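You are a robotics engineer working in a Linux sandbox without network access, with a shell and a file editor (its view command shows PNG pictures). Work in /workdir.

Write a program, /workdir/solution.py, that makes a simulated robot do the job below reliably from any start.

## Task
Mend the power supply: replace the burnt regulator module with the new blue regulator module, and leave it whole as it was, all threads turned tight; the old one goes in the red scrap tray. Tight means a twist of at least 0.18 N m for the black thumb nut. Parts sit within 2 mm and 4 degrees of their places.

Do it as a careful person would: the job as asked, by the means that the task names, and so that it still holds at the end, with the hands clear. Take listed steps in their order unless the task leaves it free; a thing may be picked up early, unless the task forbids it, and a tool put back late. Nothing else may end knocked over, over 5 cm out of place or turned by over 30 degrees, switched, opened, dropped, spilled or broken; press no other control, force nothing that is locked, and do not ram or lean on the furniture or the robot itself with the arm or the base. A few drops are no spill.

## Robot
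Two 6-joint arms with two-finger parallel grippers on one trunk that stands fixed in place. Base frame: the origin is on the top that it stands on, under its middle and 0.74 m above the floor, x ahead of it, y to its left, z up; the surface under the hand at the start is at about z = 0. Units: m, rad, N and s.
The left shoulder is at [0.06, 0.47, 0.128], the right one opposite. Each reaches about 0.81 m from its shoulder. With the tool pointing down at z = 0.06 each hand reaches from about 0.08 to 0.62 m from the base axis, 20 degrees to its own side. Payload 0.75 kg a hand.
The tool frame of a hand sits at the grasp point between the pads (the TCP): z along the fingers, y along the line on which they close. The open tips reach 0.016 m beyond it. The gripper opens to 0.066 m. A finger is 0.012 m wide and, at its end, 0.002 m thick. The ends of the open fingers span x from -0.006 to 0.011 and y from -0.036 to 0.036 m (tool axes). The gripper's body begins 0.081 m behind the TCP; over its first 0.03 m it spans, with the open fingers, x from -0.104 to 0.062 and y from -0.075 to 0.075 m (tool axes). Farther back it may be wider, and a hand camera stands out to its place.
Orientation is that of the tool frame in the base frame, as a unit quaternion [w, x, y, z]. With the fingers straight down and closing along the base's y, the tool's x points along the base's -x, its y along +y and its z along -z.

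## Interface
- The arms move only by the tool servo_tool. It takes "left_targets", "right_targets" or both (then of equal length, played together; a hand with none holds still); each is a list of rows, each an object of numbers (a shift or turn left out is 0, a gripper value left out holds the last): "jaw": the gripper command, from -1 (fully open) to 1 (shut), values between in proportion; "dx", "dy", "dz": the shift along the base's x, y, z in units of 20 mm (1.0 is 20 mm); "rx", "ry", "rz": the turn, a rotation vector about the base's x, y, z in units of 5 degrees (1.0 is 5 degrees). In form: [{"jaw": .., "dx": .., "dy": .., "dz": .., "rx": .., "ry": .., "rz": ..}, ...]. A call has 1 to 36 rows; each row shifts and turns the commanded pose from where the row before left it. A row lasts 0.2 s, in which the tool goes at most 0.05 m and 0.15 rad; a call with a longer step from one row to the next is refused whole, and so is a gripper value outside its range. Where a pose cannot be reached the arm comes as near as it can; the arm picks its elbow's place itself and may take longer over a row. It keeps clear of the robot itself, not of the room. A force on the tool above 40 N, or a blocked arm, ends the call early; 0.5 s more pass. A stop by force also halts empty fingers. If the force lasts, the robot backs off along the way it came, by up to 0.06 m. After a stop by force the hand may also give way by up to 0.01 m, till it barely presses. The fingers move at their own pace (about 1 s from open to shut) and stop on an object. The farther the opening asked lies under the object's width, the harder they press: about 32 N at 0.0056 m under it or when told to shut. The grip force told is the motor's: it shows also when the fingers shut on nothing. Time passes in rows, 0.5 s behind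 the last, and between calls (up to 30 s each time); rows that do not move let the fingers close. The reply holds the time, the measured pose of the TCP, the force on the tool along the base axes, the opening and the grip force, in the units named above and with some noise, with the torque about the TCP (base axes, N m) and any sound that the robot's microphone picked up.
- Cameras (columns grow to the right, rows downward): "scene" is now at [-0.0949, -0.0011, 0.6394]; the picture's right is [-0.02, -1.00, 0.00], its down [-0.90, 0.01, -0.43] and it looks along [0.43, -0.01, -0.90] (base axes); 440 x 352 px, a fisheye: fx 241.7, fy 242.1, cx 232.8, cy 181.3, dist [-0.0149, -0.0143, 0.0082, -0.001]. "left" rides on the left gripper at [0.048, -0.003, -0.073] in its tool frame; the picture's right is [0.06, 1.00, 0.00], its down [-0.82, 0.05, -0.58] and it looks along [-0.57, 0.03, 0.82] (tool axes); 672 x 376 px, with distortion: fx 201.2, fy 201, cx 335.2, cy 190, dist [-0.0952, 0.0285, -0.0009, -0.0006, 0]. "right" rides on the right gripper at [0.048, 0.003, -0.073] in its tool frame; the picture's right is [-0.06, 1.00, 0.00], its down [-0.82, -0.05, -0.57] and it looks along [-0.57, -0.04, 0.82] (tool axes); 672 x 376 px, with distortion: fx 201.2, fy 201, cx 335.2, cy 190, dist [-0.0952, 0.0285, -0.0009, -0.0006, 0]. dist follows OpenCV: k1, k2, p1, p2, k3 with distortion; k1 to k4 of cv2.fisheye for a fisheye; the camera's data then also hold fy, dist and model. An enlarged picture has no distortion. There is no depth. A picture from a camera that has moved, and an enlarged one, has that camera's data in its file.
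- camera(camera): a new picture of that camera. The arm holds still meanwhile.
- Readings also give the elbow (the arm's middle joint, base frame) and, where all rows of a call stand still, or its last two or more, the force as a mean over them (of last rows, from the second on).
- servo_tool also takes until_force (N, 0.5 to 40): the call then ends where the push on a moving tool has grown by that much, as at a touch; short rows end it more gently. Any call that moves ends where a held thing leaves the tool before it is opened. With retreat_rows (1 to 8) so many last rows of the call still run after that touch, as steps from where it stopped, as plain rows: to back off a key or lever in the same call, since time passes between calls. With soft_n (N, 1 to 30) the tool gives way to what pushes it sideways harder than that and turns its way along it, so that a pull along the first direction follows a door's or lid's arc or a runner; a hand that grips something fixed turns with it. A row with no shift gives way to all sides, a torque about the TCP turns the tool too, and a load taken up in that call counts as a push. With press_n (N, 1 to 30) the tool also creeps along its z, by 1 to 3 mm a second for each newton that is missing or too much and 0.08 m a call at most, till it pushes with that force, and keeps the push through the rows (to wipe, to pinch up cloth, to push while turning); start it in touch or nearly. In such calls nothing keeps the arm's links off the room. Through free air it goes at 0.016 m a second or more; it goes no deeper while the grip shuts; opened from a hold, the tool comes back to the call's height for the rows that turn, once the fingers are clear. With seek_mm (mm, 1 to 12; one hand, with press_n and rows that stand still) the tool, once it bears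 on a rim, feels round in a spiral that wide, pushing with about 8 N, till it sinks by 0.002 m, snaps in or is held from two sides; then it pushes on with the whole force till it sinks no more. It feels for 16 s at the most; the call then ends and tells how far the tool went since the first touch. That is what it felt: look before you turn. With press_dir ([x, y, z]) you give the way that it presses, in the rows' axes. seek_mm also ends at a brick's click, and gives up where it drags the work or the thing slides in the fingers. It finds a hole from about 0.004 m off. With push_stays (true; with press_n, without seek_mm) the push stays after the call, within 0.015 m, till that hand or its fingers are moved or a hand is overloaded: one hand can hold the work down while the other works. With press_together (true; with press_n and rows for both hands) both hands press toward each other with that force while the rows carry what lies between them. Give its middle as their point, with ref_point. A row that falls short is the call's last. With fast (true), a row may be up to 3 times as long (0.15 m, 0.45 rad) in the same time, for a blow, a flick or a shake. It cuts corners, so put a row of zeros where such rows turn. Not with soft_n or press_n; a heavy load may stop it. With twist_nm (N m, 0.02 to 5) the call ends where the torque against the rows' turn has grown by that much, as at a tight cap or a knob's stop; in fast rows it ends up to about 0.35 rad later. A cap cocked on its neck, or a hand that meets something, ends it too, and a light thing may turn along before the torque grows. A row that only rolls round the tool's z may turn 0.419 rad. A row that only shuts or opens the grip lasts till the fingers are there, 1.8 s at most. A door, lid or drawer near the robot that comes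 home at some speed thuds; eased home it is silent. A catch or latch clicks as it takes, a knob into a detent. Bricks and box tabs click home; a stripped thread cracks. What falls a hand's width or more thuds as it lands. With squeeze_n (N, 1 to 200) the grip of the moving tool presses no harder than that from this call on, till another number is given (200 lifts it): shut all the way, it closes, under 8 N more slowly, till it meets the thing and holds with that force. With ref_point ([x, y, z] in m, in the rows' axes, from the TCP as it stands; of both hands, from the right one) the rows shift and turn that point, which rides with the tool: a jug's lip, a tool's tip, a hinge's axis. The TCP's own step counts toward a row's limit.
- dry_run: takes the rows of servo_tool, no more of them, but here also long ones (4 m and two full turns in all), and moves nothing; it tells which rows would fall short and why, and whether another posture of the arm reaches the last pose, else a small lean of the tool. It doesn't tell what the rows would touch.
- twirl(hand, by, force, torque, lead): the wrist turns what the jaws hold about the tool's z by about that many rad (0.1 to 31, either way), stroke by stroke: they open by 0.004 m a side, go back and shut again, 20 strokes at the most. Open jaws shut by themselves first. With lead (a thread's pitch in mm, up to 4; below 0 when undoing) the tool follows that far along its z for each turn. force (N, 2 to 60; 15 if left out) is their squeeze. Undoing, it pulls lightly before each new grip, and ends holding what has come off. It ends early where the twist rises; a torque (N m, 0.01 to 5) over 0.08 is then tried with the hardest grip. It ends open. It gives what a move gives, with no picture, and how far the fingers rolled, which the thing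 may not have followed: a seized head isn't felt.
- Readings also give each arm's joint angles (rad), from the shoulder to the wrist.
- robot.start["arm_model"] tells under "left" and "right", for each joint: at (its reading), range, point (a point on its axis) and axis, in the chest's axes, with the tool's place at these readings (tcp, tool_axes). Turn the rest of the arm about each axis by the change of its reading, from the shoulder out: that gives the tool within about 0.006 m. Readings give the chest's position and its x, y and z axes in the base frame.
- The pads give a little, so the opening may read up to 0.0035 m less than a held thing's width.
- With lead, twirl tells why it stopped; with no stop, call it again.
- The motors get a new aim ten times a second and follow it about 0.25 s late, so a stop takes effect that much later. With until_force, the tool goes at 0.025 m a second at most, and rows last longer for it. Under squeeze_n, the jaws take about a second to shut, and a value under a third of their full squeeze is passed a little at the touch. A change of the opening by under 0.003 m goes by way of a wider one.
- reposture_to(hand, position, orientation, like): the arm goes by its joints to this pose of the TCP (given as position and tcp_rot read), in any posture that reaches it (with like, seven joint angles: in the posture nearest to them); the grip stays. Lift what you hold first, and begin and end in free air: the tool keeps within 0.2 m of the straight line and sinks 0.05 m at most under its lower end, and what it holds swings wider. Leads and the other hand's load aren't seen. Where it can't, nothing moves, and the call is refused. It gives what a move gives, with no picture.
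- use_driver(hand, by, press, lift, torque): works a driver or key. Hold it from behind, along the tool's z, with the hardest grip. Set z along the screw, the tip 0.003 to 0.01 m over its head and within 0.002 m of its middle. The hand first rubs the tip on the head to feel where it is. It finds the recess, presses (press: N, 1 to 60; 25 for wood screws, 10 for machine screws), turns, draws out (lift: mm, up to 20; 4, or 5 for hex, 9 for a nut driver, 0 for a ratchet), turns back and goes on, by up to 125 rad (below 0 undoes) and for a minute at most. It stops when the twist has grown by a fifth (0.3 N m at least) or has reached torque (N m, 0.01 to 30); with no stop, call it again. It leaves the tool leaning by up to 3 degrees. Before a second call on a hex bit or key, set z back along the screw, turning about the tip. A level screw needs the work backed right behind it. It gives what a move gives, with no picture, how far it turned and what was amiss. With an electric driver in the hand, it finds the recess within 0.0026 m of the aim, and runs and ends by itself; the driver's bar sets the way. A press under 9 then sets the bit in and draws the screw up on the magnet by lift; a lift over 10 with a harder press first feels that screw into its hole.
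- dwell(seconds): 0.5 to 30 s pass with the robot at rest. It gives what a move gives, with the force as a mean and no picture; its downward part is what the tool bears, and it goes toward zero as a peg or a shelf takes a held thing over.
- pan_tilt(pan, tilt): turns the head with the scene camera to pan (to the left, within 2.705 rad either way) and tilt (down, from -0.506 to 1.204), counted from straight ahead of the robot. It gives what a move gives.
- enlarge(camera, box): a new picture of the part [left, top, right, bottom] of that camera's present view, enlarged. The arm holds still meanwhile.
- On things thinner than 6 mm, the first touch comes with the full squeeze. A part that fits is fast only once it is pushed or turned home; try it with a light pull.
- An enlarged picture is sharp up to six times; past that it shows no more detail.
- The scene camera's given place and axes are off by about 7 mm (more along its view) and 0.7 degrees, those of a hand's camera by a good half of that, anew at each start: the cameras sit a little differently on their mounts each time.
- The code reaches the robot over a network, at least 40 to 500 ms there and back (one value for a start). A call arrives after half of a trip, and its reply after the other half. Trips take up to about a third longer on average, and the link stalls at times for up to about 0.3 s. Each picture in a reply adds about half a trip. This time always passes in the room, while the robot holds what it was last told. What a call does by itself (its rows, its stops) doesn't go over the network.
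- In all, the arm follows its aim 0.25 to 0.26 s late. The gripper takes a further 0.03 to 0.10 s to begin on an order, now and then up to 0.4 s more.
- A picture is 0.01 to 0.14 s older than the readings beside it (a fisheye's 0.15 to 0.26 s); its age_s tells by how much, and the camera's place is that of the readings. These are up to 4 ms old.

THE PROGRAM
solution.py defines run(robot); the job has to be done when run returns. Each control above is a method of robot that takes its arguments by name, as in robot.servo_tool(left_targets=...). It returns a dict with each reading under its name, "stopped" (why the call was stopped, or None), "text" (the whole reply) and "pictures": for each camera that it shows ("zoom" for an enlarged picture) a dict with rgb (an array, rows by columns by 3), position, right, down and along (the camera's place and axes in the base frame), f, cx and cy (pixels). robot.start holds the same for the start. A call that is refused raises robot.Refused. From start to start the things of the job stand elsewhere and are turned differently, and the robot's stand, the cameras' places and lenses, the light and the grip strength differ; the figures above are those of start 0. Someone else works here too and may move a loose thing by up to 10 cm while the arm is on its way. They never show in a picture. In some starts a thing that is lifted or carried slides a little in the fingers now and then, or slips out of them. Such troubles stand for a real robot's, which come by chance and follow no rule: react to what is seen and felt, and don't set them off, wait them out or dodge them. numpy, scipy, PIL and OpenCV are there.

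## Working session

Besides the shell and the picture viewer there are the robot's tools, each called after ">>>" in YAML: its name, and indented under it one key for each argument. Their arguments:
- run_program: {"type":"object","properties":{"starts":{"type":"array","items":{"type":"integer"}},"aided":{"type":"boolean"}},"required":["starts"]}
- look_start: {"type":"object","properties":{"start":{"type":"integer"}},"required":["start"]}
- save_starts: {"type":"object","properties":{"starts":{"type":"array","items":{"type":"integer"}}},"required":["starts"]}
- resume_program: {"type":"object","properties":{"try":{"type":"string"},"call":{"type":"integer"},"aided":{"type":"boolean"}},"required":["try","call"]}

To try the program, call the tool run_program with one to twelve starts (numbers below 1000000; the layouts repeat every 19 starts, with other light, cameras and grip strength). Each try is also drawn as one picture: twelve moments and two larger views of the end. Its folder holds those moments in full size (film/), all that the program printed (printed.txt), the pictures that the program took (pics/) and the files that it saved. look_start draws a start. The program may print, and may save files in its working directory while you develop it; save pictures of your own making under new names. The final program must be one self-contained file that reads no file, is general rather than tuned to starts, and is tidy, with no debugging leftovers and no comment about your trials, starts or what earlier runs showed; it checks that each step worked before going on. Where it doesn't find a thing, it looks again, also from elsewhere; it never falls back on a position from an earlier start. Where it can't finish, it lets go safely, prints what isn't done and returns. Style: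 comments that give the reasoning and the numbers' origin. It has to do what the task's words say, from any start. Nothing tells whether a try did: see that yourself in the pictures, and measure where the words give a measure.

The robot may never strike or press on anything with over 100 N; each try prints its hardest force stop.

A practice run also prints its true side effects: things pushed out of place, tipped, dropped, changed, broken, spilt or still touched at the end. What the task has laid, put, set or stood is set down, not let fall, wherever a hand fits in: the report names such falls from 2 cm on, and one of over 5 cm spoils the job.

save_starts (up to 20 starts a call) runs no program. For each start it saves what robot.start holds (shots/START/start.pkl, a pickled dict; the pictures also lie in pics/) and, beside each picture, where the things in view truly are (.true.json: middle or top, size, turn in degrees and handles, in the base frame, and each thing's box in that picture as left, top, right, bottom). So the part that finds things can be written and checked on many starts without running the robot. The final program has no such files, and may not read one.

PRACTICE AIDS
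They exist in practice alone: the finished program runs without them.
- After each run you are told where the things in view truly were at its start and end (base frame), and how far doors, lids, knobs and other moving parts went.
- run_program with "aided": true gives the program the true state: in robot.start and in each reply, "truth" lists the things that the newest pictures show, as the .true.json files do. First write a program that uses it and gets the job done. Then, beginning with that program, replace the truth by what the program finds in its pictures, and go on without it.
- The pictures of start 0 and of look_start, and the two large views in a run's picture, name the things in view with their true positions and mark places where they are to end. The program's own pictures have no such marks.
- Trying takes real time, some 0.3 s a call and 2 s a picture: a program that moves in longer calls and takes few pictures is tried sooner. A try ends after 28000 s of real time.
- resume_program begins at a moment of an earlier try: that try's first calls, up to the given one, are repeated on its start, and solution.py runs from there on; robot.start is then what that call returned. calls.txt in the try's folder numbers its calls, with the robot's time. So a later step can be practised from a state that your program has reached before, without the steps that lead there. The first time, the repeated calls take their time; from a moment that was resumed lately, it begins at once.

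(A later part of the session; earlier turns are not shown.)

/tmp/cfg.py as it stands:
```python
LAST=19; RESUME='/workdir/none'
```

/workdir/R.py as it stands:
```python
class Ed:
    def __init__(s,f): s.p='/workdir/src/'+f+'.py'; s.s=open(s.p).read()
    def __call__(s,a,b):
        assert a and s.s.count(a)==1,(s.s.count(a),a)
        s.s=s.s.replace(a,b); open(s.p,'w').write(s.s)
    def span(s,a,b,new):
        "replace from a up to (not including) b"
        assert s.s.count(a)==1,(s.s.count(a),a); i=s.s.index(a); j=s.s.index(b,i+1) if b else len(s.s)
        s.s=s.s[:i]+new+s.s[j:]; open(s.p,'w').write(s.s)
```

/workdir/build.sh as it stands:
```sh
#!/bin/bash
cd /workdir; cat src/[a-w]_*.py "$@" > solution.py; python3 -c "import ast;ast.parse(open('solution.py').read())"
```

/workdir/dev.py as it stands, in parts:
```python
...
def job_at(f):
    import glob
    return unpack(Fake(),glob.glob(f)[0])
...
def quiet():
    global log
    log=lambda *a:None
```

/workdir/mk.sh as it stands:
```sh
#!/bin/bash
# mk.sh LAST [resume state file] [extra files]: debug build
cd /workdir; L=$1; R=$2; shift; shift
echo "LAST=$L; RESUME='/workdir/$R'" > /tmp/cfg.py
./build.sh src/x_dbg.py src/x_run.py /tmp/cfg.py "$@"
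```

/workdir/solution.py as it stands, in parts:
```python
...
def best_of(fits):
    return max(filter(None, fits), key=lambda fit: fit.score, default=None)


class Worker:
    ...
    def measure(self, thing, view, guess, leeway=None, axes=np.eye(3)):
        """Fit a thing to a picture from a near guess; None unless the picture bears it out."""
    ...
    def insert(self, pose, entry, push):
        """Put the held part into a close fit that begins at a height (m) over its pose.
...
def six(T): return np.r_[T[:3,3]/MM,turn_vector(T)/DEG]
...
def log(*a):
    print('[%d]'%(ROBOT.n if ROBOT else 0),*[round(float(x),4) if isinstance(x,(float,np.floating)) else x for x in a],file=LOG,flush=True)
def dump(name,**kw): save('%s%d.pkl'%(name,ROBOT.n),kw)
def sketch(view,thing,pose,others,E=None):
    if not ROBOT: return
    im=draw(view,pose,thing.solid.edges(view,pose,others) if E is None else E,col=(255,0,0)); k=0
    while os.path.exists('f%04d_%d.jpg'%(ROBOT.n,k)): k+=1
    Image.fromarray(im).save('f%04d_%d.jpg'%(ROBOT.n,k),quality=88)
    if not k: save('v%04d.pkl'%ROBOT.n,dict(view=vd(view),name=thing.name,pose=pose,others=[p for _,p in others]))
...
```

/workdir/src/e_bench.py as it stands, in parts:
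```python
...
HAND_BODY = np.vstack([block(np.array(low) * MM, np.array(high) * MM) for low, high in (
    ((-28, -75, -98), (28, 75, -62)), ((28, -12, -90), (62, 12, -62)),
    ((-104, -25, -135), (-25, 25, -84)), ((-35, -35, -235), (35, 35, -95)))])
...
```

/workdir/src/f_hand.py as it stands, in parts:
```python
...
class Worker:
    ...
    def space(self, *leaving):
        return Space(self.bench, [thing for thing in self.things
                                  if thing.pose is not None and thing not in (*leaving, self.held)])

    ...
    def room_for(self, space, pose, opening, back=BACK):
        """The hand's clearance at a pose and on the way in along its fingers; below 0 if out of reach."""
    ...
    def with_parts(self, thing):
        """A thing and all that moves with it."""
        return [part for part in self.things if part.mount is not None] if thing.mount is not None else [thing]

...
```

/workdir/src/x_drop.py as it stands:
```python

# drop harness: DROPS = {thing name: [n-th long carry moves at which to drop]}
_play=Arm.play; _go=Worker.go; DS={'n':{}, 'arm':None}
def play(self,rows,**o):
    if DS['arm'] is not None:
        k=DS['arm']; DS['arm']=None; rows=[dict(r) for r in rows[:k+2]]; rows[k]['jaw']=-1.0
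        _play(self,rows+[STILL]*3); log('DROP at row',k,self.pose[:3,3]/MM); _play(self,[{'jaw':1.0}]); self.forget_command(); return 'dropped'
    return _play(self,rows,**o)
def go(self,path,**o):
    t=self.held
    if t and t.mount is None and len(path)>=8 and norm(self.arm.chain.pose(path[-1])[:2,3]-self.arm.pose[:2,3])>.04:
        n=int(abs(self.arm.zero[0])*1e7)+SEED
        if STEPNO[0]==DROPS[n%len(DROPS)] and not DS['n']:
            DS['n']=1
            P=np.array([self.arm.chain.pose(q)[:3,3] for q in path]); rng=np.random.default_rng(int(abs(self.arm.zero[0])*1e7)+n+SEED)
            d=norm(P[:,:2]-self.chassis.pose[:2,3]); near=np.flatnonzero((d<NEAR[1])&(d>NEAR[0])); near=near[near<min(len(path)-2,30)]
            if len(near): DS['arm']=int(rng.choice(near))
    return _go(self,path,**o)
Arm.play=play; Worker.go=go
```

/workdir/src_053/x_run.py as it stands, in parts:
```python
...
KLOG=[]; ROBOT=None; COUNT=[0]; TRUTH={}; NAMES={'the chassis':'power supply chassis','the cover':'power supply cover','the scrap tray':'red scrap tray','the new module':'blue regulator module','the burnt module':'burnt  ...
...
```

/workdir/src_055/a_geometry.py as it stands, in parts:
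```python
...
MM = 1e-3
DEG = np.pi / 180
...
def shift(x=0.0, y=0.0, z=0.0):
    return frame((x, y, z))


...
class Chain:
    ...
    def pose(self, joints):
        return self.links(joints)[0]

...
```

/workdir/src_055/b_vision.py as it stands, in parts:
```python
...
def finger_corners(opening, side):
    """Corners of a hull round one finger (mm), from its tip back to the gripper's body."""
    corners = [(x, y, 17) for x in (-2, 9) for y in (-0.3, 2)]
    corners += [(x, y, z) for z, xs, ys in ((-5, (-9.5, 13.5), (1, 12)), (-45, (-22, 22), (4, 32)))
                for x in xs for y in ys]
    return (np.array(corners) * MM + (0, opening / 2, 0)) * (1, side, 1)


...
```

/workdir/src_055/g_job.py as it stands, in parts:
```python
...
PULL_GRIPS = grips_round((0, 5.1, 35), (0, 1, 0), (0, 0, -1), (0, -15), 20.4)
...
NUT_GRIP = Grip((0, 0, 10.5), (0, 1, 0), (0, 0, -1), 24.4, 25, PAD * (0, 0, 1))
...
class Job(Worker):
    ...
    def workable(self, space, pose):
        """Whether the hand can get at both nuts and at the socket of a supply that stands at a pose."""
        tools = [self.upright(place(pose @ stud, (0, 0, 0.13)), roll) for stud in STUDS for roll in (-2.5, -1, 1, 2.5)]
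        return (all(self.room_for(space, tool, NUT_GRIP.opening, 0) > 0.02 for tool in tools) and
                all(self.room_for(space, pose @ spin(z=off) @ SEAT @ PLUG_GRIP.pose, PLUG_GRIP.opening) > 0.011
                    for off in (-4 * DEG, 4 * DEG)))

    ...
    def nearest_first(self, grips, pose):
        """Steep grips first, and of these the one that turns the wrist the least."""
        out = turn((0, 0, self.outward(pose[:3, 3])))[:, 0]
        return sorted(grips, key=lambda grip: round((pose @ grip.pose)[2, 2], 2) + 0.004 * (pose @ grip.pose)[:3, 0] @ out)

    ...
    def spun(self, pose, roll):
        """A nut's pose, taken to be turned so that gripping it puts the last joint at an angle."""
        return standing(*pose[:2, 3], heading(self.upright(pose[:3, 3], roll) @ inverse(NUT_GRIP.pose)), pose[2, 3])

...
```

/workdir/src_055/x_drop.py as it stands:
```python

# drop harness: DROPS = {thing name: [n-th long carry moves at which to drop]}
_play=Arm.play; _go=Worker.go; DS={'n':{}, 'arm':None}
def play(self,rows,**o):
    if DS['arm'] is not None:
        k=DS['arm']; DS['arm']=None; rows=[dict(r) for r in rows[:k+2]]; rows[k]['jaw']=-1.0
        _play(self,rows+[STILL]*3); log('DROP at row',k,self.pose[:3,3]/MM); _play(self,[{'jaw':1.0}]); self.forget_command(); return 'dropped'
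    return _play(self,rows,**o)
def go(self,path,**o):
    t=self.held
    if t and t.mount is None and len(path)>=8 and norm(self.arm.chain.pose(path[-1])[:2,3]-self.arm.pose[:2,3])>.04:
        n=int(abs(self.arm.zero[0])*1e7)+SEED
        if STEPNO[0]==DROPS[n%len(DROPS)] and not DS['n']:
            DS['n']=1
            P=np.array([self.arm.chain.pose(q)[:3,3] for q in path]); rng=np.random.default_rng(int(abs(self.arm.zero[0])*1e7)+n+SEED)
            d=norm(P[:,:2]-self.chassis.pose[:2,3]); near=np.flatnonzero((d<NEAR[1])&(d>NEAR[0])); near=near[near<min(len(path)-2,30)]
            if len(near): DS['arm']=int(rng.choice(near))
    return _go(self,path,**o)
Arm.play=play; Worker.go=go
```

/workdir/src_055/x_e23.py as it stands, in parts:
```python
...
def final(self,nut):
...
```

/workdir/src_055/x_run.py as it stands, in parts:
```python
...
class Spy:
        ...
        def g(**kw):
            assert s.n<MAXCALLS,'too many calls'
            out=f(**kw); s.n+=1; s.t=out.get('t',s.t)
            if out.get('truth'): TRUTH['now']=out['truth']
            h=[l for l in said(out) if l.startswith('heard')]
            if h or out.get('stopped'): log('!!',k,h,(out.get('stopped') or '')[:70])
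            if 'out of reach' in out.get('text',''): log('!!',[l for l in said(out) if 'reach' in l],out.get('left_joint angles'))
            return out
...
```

```bash
cd /workdir && python3 - <<'E'
import sys; sys.path.insert(0,'/workdir')
from R import Ed
r=Ed('g_job')
r('''        fit = best_of(self.measure(new, view, shift(z=up) @ new.pose, (3 * MM, 3 * MM, 5 * MM, DEG, DEG, DEG)) for up in (0, 5 * MM))
''','''        fit = best_of(self.measure(new, view, new.pose @ shift(0, y * MM, z * MM), (3 * MM, 3 * MM, 5 * MM, DEG, DEG, DEG))
                      for y, z in itertools.product((0, -2, 2), (0, 5)))
''')
E
cat > final.sh <<'E'
#!/bin/bash
# final build: no debug lines
cd /workdir; cat src/[a-w]_*.py | grep -v '#D$' > solution.py; python3 -c "import ast;ast.parse(open('solution.py').read())"
python3 -m pyflakes solution.py 2>/dev/null; grep -n "log(\|sketch(\|dump(\|KLOG\|six(\|mmdeg\|traceback" solution.py; wc solution.py; awk 'length>130' solution.py | wc -l
E
chmod +x final.sh; ./final.sh; cat src/a_geometry.py; python3 -m pyflakes --version; python3 -m pylint --version; python3 -m flake8 --version
```

```text
138:    return np.log(np.asarray(rgb, np.float32) + 12)
1337:            patches = sorted(self.bench.patches(self.fixtures), key=lambda patch: abs(np.log(patch[0] / area)))
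  2253  14301 116504 solution.py
5
import itertools

import cv2
import numpy as np
from scipy import ndimage
from scipy.optimize import least_squares
from scipy.sparse.csgraph import connected_components
from scipy.spatial.transform import Rotation

MM = 1e-3
DEG = np.pi / 180


class Trouble(Exception):
    """A step that could not be done or confirmed."""


# ---------------------------------------------------------------- geometry

def turn(vector):
    return cv2.Rodrigues(np.asarray(vector, float))[0]


def turn_vector(frame):
    return Rotation.from_matrix(frame[:3, :3]).as_rotvec()


def frame(position=(0, 0, 0), axes=np.eye(3)):
    result = np.eye(4)
    result[:3, :3], result[:3, 3] = axes, position
    return result


def shift(x=0.0, y=0.0, z=0.0):
    return frame((x, y, z))


def spin(x=0.0, y=0.0, z=0.0):
    return frame(axes=turn((x, y, z)))


def nudge(six):
    return frame(six[:3], turn(six[3:]))


def inverse(pose):
    return frame(-pose[:3, :3].T @ pose[:3, 3], pose[:3, :3].T)


def place(pose, points):
    return np.asarray(points, float) @ pose[:3, :3].T + pose[:3, 3]


def gap(start, end):
    """Shift and turn from one pose to another, in the base's axes."""
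    return np.r_[end[:3, 3] - start[:3, 3], turn_vector(end[:3, :3] @ start[:3, :3].T)]


def between(start, end, part):
    step = gap(start, end) * part
    return frame(start[:3, 3] + step[:3], turn(step[3:]) @ start[:3, :3])


def heading(pose):
    return np.arctan2(pose[1, 0], pose[0, 0])


def standing(x, y, yaw, z=0.0):
    return shift(x, y, z) @ spin(z=yaw)


def square(columns):
    """The rotation nearest to three axes that were rounded."""
    u, _, v = np.linalg.svd(np.array(columns, float).T)
    return u @ v


def unit(vector):
    return vector / (np.linalg.norm(vector, axis=-1, keepdims=True) + 1e-12)


def norm(vector):
    return np.linalg.norm(vector, axis=-1)


DOWN = spin(y=np.pi)  # fingers straight down, closing along y


class Chain:
    """The six moving joints of an arm, from robot.start["arm_model"]."""

    MOVING = [0, 1, 3, 4, 5, 6]

    def __init__(self, model, chest):
        self.at = np.array(model["at"])[self.MOVING]
        self.low, self.high = np.array(model["range"])[self.MOVING].T
        self.points = place(chest, np.array(model["point"])[self.MOVING])
        self.axes = unit(np.array(model["axis"])[self.MOVING] @ chest[:3, :3].T)
        self.tool = chest @ frame(model["tcp"], square(model["tool_axes"]))

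    def links(self, joints):
        """The tool's pose and every joint's point and axis."""
        axes, offset, points, ways = np.eye(3), np.zeros(3), [], []
        for point, axis, angle in zip(self.points, self.axes, joints - self.at):
            points.append(axes @ point + offset)
            ways.append(axes @ axis)
            axes = axes @ turn(axis * angle)
            offset = points[-1] - axes @ point
        return frame(offset, axes) @ self.tool, np.array(points), np.array(ways)

    def pose(self, joints):
        return self.links(joints)[0]

    def jacobian(self, joints):
        pose, points, ways = self.links(joints)
        return pose, np.vstack([np.cross(ways, pose[:3, 3] - points).T, ways.T])

    def solve(self, goal, joints):
        """Joint angles for a pose, by Newton steps from a posture; None if there are none."""
        for _ in range(30):
            pose, jacobian = self.jacobian(joints)
            error = gap(pose, goal)
            if np.abs(error).max() < 1e-6:
                return joints
            step = np.linalg.solve(jacobian.T @ jacobian + 1e-7 * np.eye(6), jacobian.T @ error)
            joints = joints + step * min(1.0, 0.5 / np.abs(step).max())
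        return None
python3.13: No module named pyflakes
python3.13: No module named pylint
python3.13: No module named flake8
```

```bash
cd /workdir && cat > t52.py <<'E'
from dev import *
quiet()
new_hp=hand_points
def old_hp(opening):
    fingers = [finger_corners(opening, side).reshape(3, 4, 3) for side in (-1, 1)]
    along = [np.linspace(finger[k], finger[k + 1], 6).reshape(-1, 3) for finger in fingers for k in (0, 1)]
    return np.vstack([HAND_BODY, *along])
import dev
for d in sorted(glob.glob('runs/05[0-5]_*')):
    out=[]
    for hp in (old_hp,new_hp):
        dev.hand_points=hp; o=[]
        try:
            if os.path.exists(d+'/state06.pkl'):
                job=job_at(d+'/state06.pkl'); sp=job.space(job.old,job.chassis)
                o+=['pull',[round(job.room_for(sp,job.old.pose@g.pose,g.opening)/MM) for g in job.nearest_first(PULL_GRIPS,job.old.pose)]]
                o+=['work',job.workable(job.space(*job.with_parts(job.chassis)),job.chassis.pose)]
            if os.path.exists(d+'/state09.pkl'):
                job=job_at(d+'/state09.pkl')
                for nut in job.nuts:
                    sp=job.space(nut); o.append([round(job.room_for(sp,job.spun(nut.pose,r)@NUT_GRIP.pose,NUT_GRIP.opening)/MM,1) for r in (0,-.8,.8,-1.6,1.6)])
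        except Exception as e: o.append(repr(e)[:40])
        out.append(o)
    if out[0]!=out[1]: print(d,'\n   ',*out[0],'\n   ',*out[1])
    elif out[0]: print(d,'same')
E
python3 t52.py
```

```text
runs/050_start11 same
runs/050_start5 same
runs/050_start6 same
runs/050_start7 same
runs/050_start8 
    pull [40, 40, 40, 40] work True [np.float32(8.0), np.float64(8.5), np.float32(8.0), np.float64(8.5), np.float64(8.5)] [np.float64(8.5), np.float64(8.5), np.float64(8.5), np.float64(8.5), np.float64(8.5)] 
    pull [40, 40, 40, 40] work True [np.float32(8.0), np.float64(8.5), np.float32(4.0), np.float64(8.5), np.float64(8.5)] [np.float64(8.5), np.float64(8.5), np.float64(8.5), np.float64(8.5), np.float64(8.5)]
runs/050_start9 same
runs/051_start9 same
runs/053_start10 same
runs/053_start12 
    pull [40, 40, 40, 40] work True [np.float64(8.5), np.float64(8.5), np.float64(8.5), np.float64(8.5), np.float64(8.5)] [np.float64(8.5), np.float64(8.5), np.float32(8.0), np.float64(8.5), np.float32(8.0)] 
    pull [40, 40, 40, 40] work True [np.float64(8.5), np.float64(8.5), np.float64(8.5), np.float64(8.5), np.float64(8.5)] [np.float64(8.5), np.float64(8.5), np.float32(8.0), np.float32(5.6), np.float32(8.0)]
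runs/053_start13 
    pull [40, 40, 40, 40] work True [0.0, np.float64(8.5), 0.0, np.float64(8.5), np.float64(8.5)] [np.float32(8.0), 0.0, np.float32(8.0), 0.0, 0.0] 
    pull [40, 40, 40, 40] work True [0.0, np.float64(8.5), 0.0, np.float64(8.5), np.float64(8.5)] [np.float32(4.0), 0.0, np.float32(8.0), 0.0, 0.0]
runs/053_start15 same
runs/053_start17 same
runs/053_start18 same
runs/054_start4 same
runs/055_start20 
    pull [40, 40, 40, 40] work True [np.float64(8.5), np.float64(8.5), np.float64(8.5), np.float64(8.5), np.float64(8.5)] [np.float64(8.5), np.float64(8.5), np.float64(8.5), np.float64(8.5), np.float64(8.5)] 
    pull [40, 40, 40, 40] work True [np.float64(8.5), np.float64(8.5), np.float64(8.5), np.float64(8.5), np.float64(8.5)] [0.0, np.float64(8.5), np.float64(8.5), np.float64(8.5), np.float64(8.5)]
runs/055_start21 same
runs/055_start22 same
runs/055_start23 same
runs/055_start31 same
runs/055_start33 
    pull [38, 37, 36, 34] work True [np.float64(8.5), np.float64(8.5), np.float32(8.0), np.float32(8.0), np.float32(8.0)] [np.float64(8.5), np.float64(8.5), np.float64(8.5), np.float64(8.5), np.float64(8.5)] 
    pull [34, 34, 34, 34] work True [np.float64(8.5), np.float64(8.5), np.float32(8.0), np.float32(8.0), np.float32(8.0)] [np.float64(8.5), np.float64(8.5), np.float64(8.5), np.float64(8.5), np.float64(8.5)]
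runs/055_start34 same
runs/055_start35 same
```

```bash
cd /workdir && ./final.sh >/dev/null
```

```text
(no output)
```

>>> run_program:
  starts: [40,41,42,43]

```text
start 40: the program ran to its end; ended at 1214 s after 778 calls; force stops 0; side effects: none; picture: runs/056_start40/film.png
truly, at the start (base frame, m): power supply chassis middle [0.298, 0.164, 0.042], turned -100.0 degrees; power supply cover middle [0.298, 0.164, 0.053], turned -100.0 degrees; blue regulator module middle [0.184, 0.231, 0.01], turned 20.0 degrees; black thumb nut middle [0.308, 0.221, 0.079], turned -100.0 degrees; black thumb nut middle [0.288, 0.107, 0.079], turned -100.0 degrees; red scrap tray top [0.279, 0.355, 0.004], turned 77.0 degrees; holding bar middle [0.24, -0.323, 0.018], turned -90.0 degrees; pink bar rest middle [0.24, -0.323, 0.007], turned -90.0 degrees; computer leaflet middle [0.514, -0.198, 0.133], turned -90.0 degrees; red scrap tray middle [0.279, 0.355, 0.014], turned -103.0 degrees; pink module holder middle [0.185, 0.365, 0.011], turned -90.0 degrees; power supply leaflet middle [0.529, 0.312, 0.133], turned -75.0 degrees; green blade fuse middle [0.352, -0.072, 0.024], turned -90.0 degrees
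truly, at the end (base frame, m): power supply chassis middle [0.291, 0.173, 0.042], turned -100.0 degrees; power supply cover middle [0.292, 0.172, 0.053], turned -100.0 degrees; blue regulator module middle [0.291, 0.145, 0.041], turned -100.0 degrees; black thumb nut middle [0.302, 0.23, 0.079], turned 2.0 degrees; black thumb nut middle [0.281, 0.116, 0.079], turned 4.0 degrees; burnt regulator module middle [0.286, 0.341, 0.022], turned -121.0 degrees; red scrap tray top [0.279, 0.355, 0.004], turned 77.0 degrees; spacer sleeve middle [0.352, 0.022, 0.046], turned 90.0 degrees; red scrap tray middle [0.279, 0.355, 0.014], turned -103.0 degrees; program card middle [0.294, -0.027, 0.044], turned -90.0 degrees; sound card middle [0.262, -0.027, 0.044], turned -90.0 degrees; holding bar middle [0.24, -0.323, 0.018], turned -90.0 degrees; spacer sleeve middle [0.352, -0.024, 0.046], turned 90.0 degrees; processor card middle [0.23, -0.027, 0.044], turned -90.0 degrees; power supply leaflet middle [0.529, 0.312, 0.133], turned -75.0 degrees; pink bar rest middle [0.24, -0.323, 0.007], turned -90.0 degrees
trouble: the new module is not where it was
looking for the new module again
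a thumb nut is tightened to 0.31 N m
a thumb nut is tightened to 0.31 N m
The power supply is mended.

start 41: the program ran to its end; ended at 1491 s after 878 calls; force stops 0; side effects: none; picture: runs/056_start41/film.png
truly, at the start (base frame, m): power supply chassis middle [0.254, 0.08, 0.042], turned -64.0 degrees; power supply cover middle [0.254, 0.08, 0.053], turned -64.0 degrees; blue regulator module middle [0.407, 0.017, 0.01], turned -5.0 degrees; black thumb nut middle [0.229, 0.132, 0.079], turned -64.0 degrees; black thumb nut middle [0.279, 0.028, 0.079], turned -64.0 degrees; red scrap tray top [0.427, 0.232, 0.004], turned 79.0 degrees; sound card middle [0.362, -0.127, 0.044], turned -90.0 degrees; processor card middle [0.33, -0.127, 0.044], turned -90.0 degrees; program card middle [0.394, -0.127, 0.044], turned -90.0 degrees; serial card middle [0.298, -0.127, 0.044], turned -90.0 degrees; video card middle [0.266, -0.127, 0.044], turned -90.0 degrees; spacer sleeve middle [0.452, -0.077, 0.046], turned 90.0 degrees; spacer sleeve middle [0.452, -0.123, 0.046], turned 90.0 degrees; memory card middle [0.234, -0.127, 0.044], turned -90.0 degrees; pink card holder middle [0.315, -0.127, 0.018], turned -90.0 degrees; green blade fuse middle [0.452, -0.171, 0.024], turned -90.0 degrees
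truly, at the end (base frame, m): power supply chassis middle [0.254, 0.077, 0.042], turned -62.0 degrees; power supply cover middle [0.255, 0.077, 0.053], turned -62.0 degrees; blue regulator module middle [0.272, 0.056, 0.041], turned -62.0 degrees; black thumb nut middle [0.227, 0.128, 0.079], turned 161.0 degrees; black thumb nut middle [0.282, 0.026, 0.079], turned 155.0 degrees; burnt regulator module middle [0.428, 0.213, 0.022], turned 175.0 degrees; red scrap tray top [0.427, 0.232, 0.004], turned 79.0 degrees; pink module holder middle [0.285, 0.266, 0.011], turned -90.0 degrees; red scrap tray middle [0.427, 0.232, 0.014], turned -101.0 degrees; holding bar middle [0.34, -0.422, 0.018], turned -90.0 degrees; pink bar rest middle [0.34, -0.422, 0.007], turned -90.0 degrees; power supply leaflet middle [0.6, 0.206, 0.133], turned -92.0 degrees; spacer sleeve middle [0.452, -0.077, 0.046], turned 90.0 degrees; video card middle [0.266, -0.127, 0.044], turned -90.0 degrees; serial card middle [0.298, -0.127, 0.044], turned -90.0 degrees; processor card middle [0.33, -0.127, 0.044], turned -90.0 degrees
a thumb nut is tightened to 0.31 N m
a thumb nut is tightened to 0.31 N m
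The power supply is mended.

start 42: the program ran to its end; ended at 1328 s after 824 calls; force stops 0; side effects: none; picture: runs/056_start42/film.png
truly, at the start (base frame, m): power supply chassis middle [0.262, 0.079, 0.042], turned -67.0 degrees; power supply cover middle [0.262, 0.079, 0.053], turned -67.0 degrees; blue regulator module middle [0.398, 0.037, 0.01], turned -116.0 degrees; black thumb nut middle [0.239, 0.132, 0.079], turned -67.0 degrees; black thumb nut middle [0.285, 0.026, 0.079], turned -67.0 degrees; red scrap tray top [0.404, 0.245, 0.004], turned -22.0 degrees; serial card middle [0.298, -0.127, 0.044], turned -90.0 degrees; video card middle [0.266, -0.127, 0.044], turned -90.0 degrees; processor card middle [0.33, -0.127, 0.044], turned -90.0 degrees; memory card middle [0.234, -0.127, 0.044], turned -90.0 degrees; sound card middle [0.362, -0.127, 0.044], turned -90.0 degrees; program card middle [0.394, -0.127, 0.044], turned -90.0 degrees; pink card holder middle [0.315, -0.127, 0.018], turned -90.0 degrees; spacer sleeve middle [0.452, -0.077, 0.046], turned 90.0 degrees; pink module holder middle [0.285, 0.266, 0.011], turned -90.0 degrees; red scrap tray middle [0.404, 0.245, 0.014], turned 158.0 degrees
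truly, at the end (base frame, m): power supply chassis middle [0.263, 0.079, 0.042], turned -65.0 degrees; power supply cover middle [0.263, 0.079, 0.053], turned -65.0 degrees; blue regulator module middle [0.279, 0.057, 0.041], turned -65.0 degrees; black thumb nut middle [0.239, 0.131, 0.079], turned 61.0 degrees; black thumb nut middle [0.288, 0.026, 0.079], turned -42.0 degrees; burnt regulator module middle [0.404, 0.241, 0.022], turned 168.0 degrees; red scrap tray top [0.405, 0.245, 0.004], turned -22.0 degrees; pink module holder middle [0.285, 0.266, 0.011], turned -90.0 degrees; red scrap tray middle [0.405, 0.245, 0.014], turned 158.0 degrees; holding bar middle [0.34, -0.422, 0.018], turned -90.0 degrees; pink bar rest middle [0.34, -0.422, 0.007], turned -90.0 degrees; power supply leaflet middle [0.581, 0.287, 0.133], turned -89.0 degrees; spacer sleeve middle [0.452, -0.077, 0.046], turned 90.0 degrees; serial card middle [0.298, -0.127, 0.044], turned -90.0 degrees; processor card middle [0.33, -0.127, 0.044], turned -90.0 degrees; video card middle [0.266, -0.127, 0.044], turned -90.0 degrees
a thumb nut is tightened to 0.30 N m
a thumb nut is tightened to 0.35 N m
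The power supply is mended.

start 43: the program ran to its end; ended at 1465 s after 795 calls; force stops 0; side effects: none; picture: runs/056_start43/film.png
truly, at the start (base frame, m): power supply chassis middle [0.395, 0.104, 0.042], turned -59.0 degrees; power supply cover middle [0.395, 0.104, 0.053], turned -59.0 degrees; blue regulator module middle [0.309, 0.339, 0.01], turned 57.0 degrees; black thumb nut middle [0.365, 0.154, 0.079], turned -59.0 degrees; black thumb nut middle [0.425, 0.054, 0.079], turned -59.0 degrees; red scrap tray top [0.191, 0.153, 0.004], turned -142.0 degrees; serial card middle [0.298, -0.127, 0.044], turned -90.0 degrees; video card middle [0.266, -0.127, 0.044], turned -90.0 degrees; processor card middle [0.33, -0.127, 0.044], turned -90.0 degrees; memory card middle [0.234, -0.127, 0.044], turned -90.0 degrees; sound card middle [0.362, -0.127, 0.044], turned -90.0 degrees; program card middle [0.394, -0.127, 0.044], turned -90.0 degrees; pink card holder middle [0.315, -0.127, 0.018], turned -90.0 degrees; spacer sleeve middle [0.452, -0.078, 0.046], turned 90.0 degrees; spacer sleeve middle [0.452, -0.124, 0.046], turned 90.0 degrees; pink module holder middle [0.285, 0.265, 0.011], turned -90.0 degrees
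truly, at the end (base frame, m): power supply chassis middle [0.384, 0.114, 0.042], turned -60.0 degrees; power supply cover middle [0.385, 0.114, 0.053], turned -60.0 degrees; blue regulator module middle [0.402, 0.092, 0.042], turned -60.0 degrees; black thumb nut middle [0.355, 0.164, 0.079], turned 65.0 degrees; black thumb nut middle [0.413, 0.063, 0.079], turned 105.0 degrees; burnt regulator module middle [0.196, 0.146, 0.022], turned -141.0 degrees; red scrap tray top [0.191, 0.153, 0.004], turned -142.0 degrees; pink module holder middle [0.285, 0.265, 0.011], turned -90.0 degrees; red scrap tray middle [0.191, 0.153, 0.014], turned 38.0 degrees; holding bar middle [0.34, -0.423, 0.018], turned -90.0 degrees; pink bar rest middle [0.34, -0.423, 0.007], turned -90.0 degrees; power supply leaflet middle [0.623, 0.186, 0.133], turned -90.0 degrees; spacer sleeve middle [0.452, -0.078, 0.046], turned 90.0 degrees; serial card middle [0.298, -0.127, 0.044], turned -90.0 degrees; processor card middle [0.33, -0.127, 0.044], turned -90.0 degrees; video card middle [0.266, -0.127, 0.044], turned -90.0 degrees
a thumb nut is tightened to 0.31 N m
a thumb nut is tightened to 0.29 N m
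The power supply is mended.
```

```bash
cd /workdir; ls runs/056_start40; cat runs/056_start40/printed.txt; cp solution.py data/solution_056.py
```

```text
calls.txt
film
film.png
pics
printed.txt
solution.py
trouble: the new module is not where it was
looking for the new module again
a thumb nut is tightened to 0.31 N m
a thumb nut is tightened to 0.31 N m
The power supply is mended.
```

View /workdir/runs/056_start40/film.png

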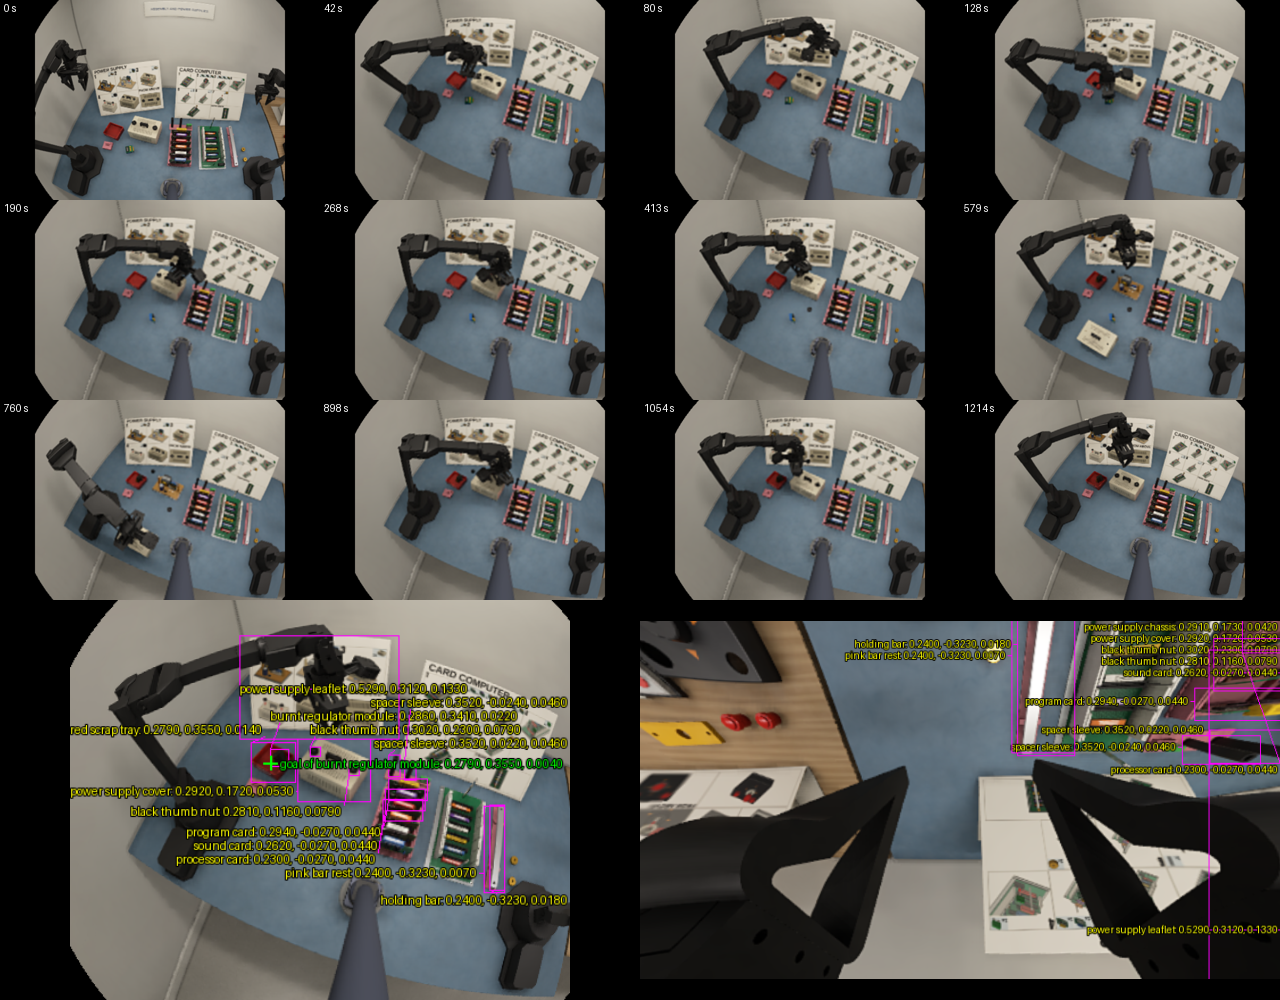

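```bash
cd /workdir && echo "DROPS=(5,8,6,7,5,8,2); SEED=0; NEAR=(0,1)" > /tmp/drop.py && ./mk.sh 19 none src/x_drop.py /tmp/drop.py
```

```text
(no output)
```

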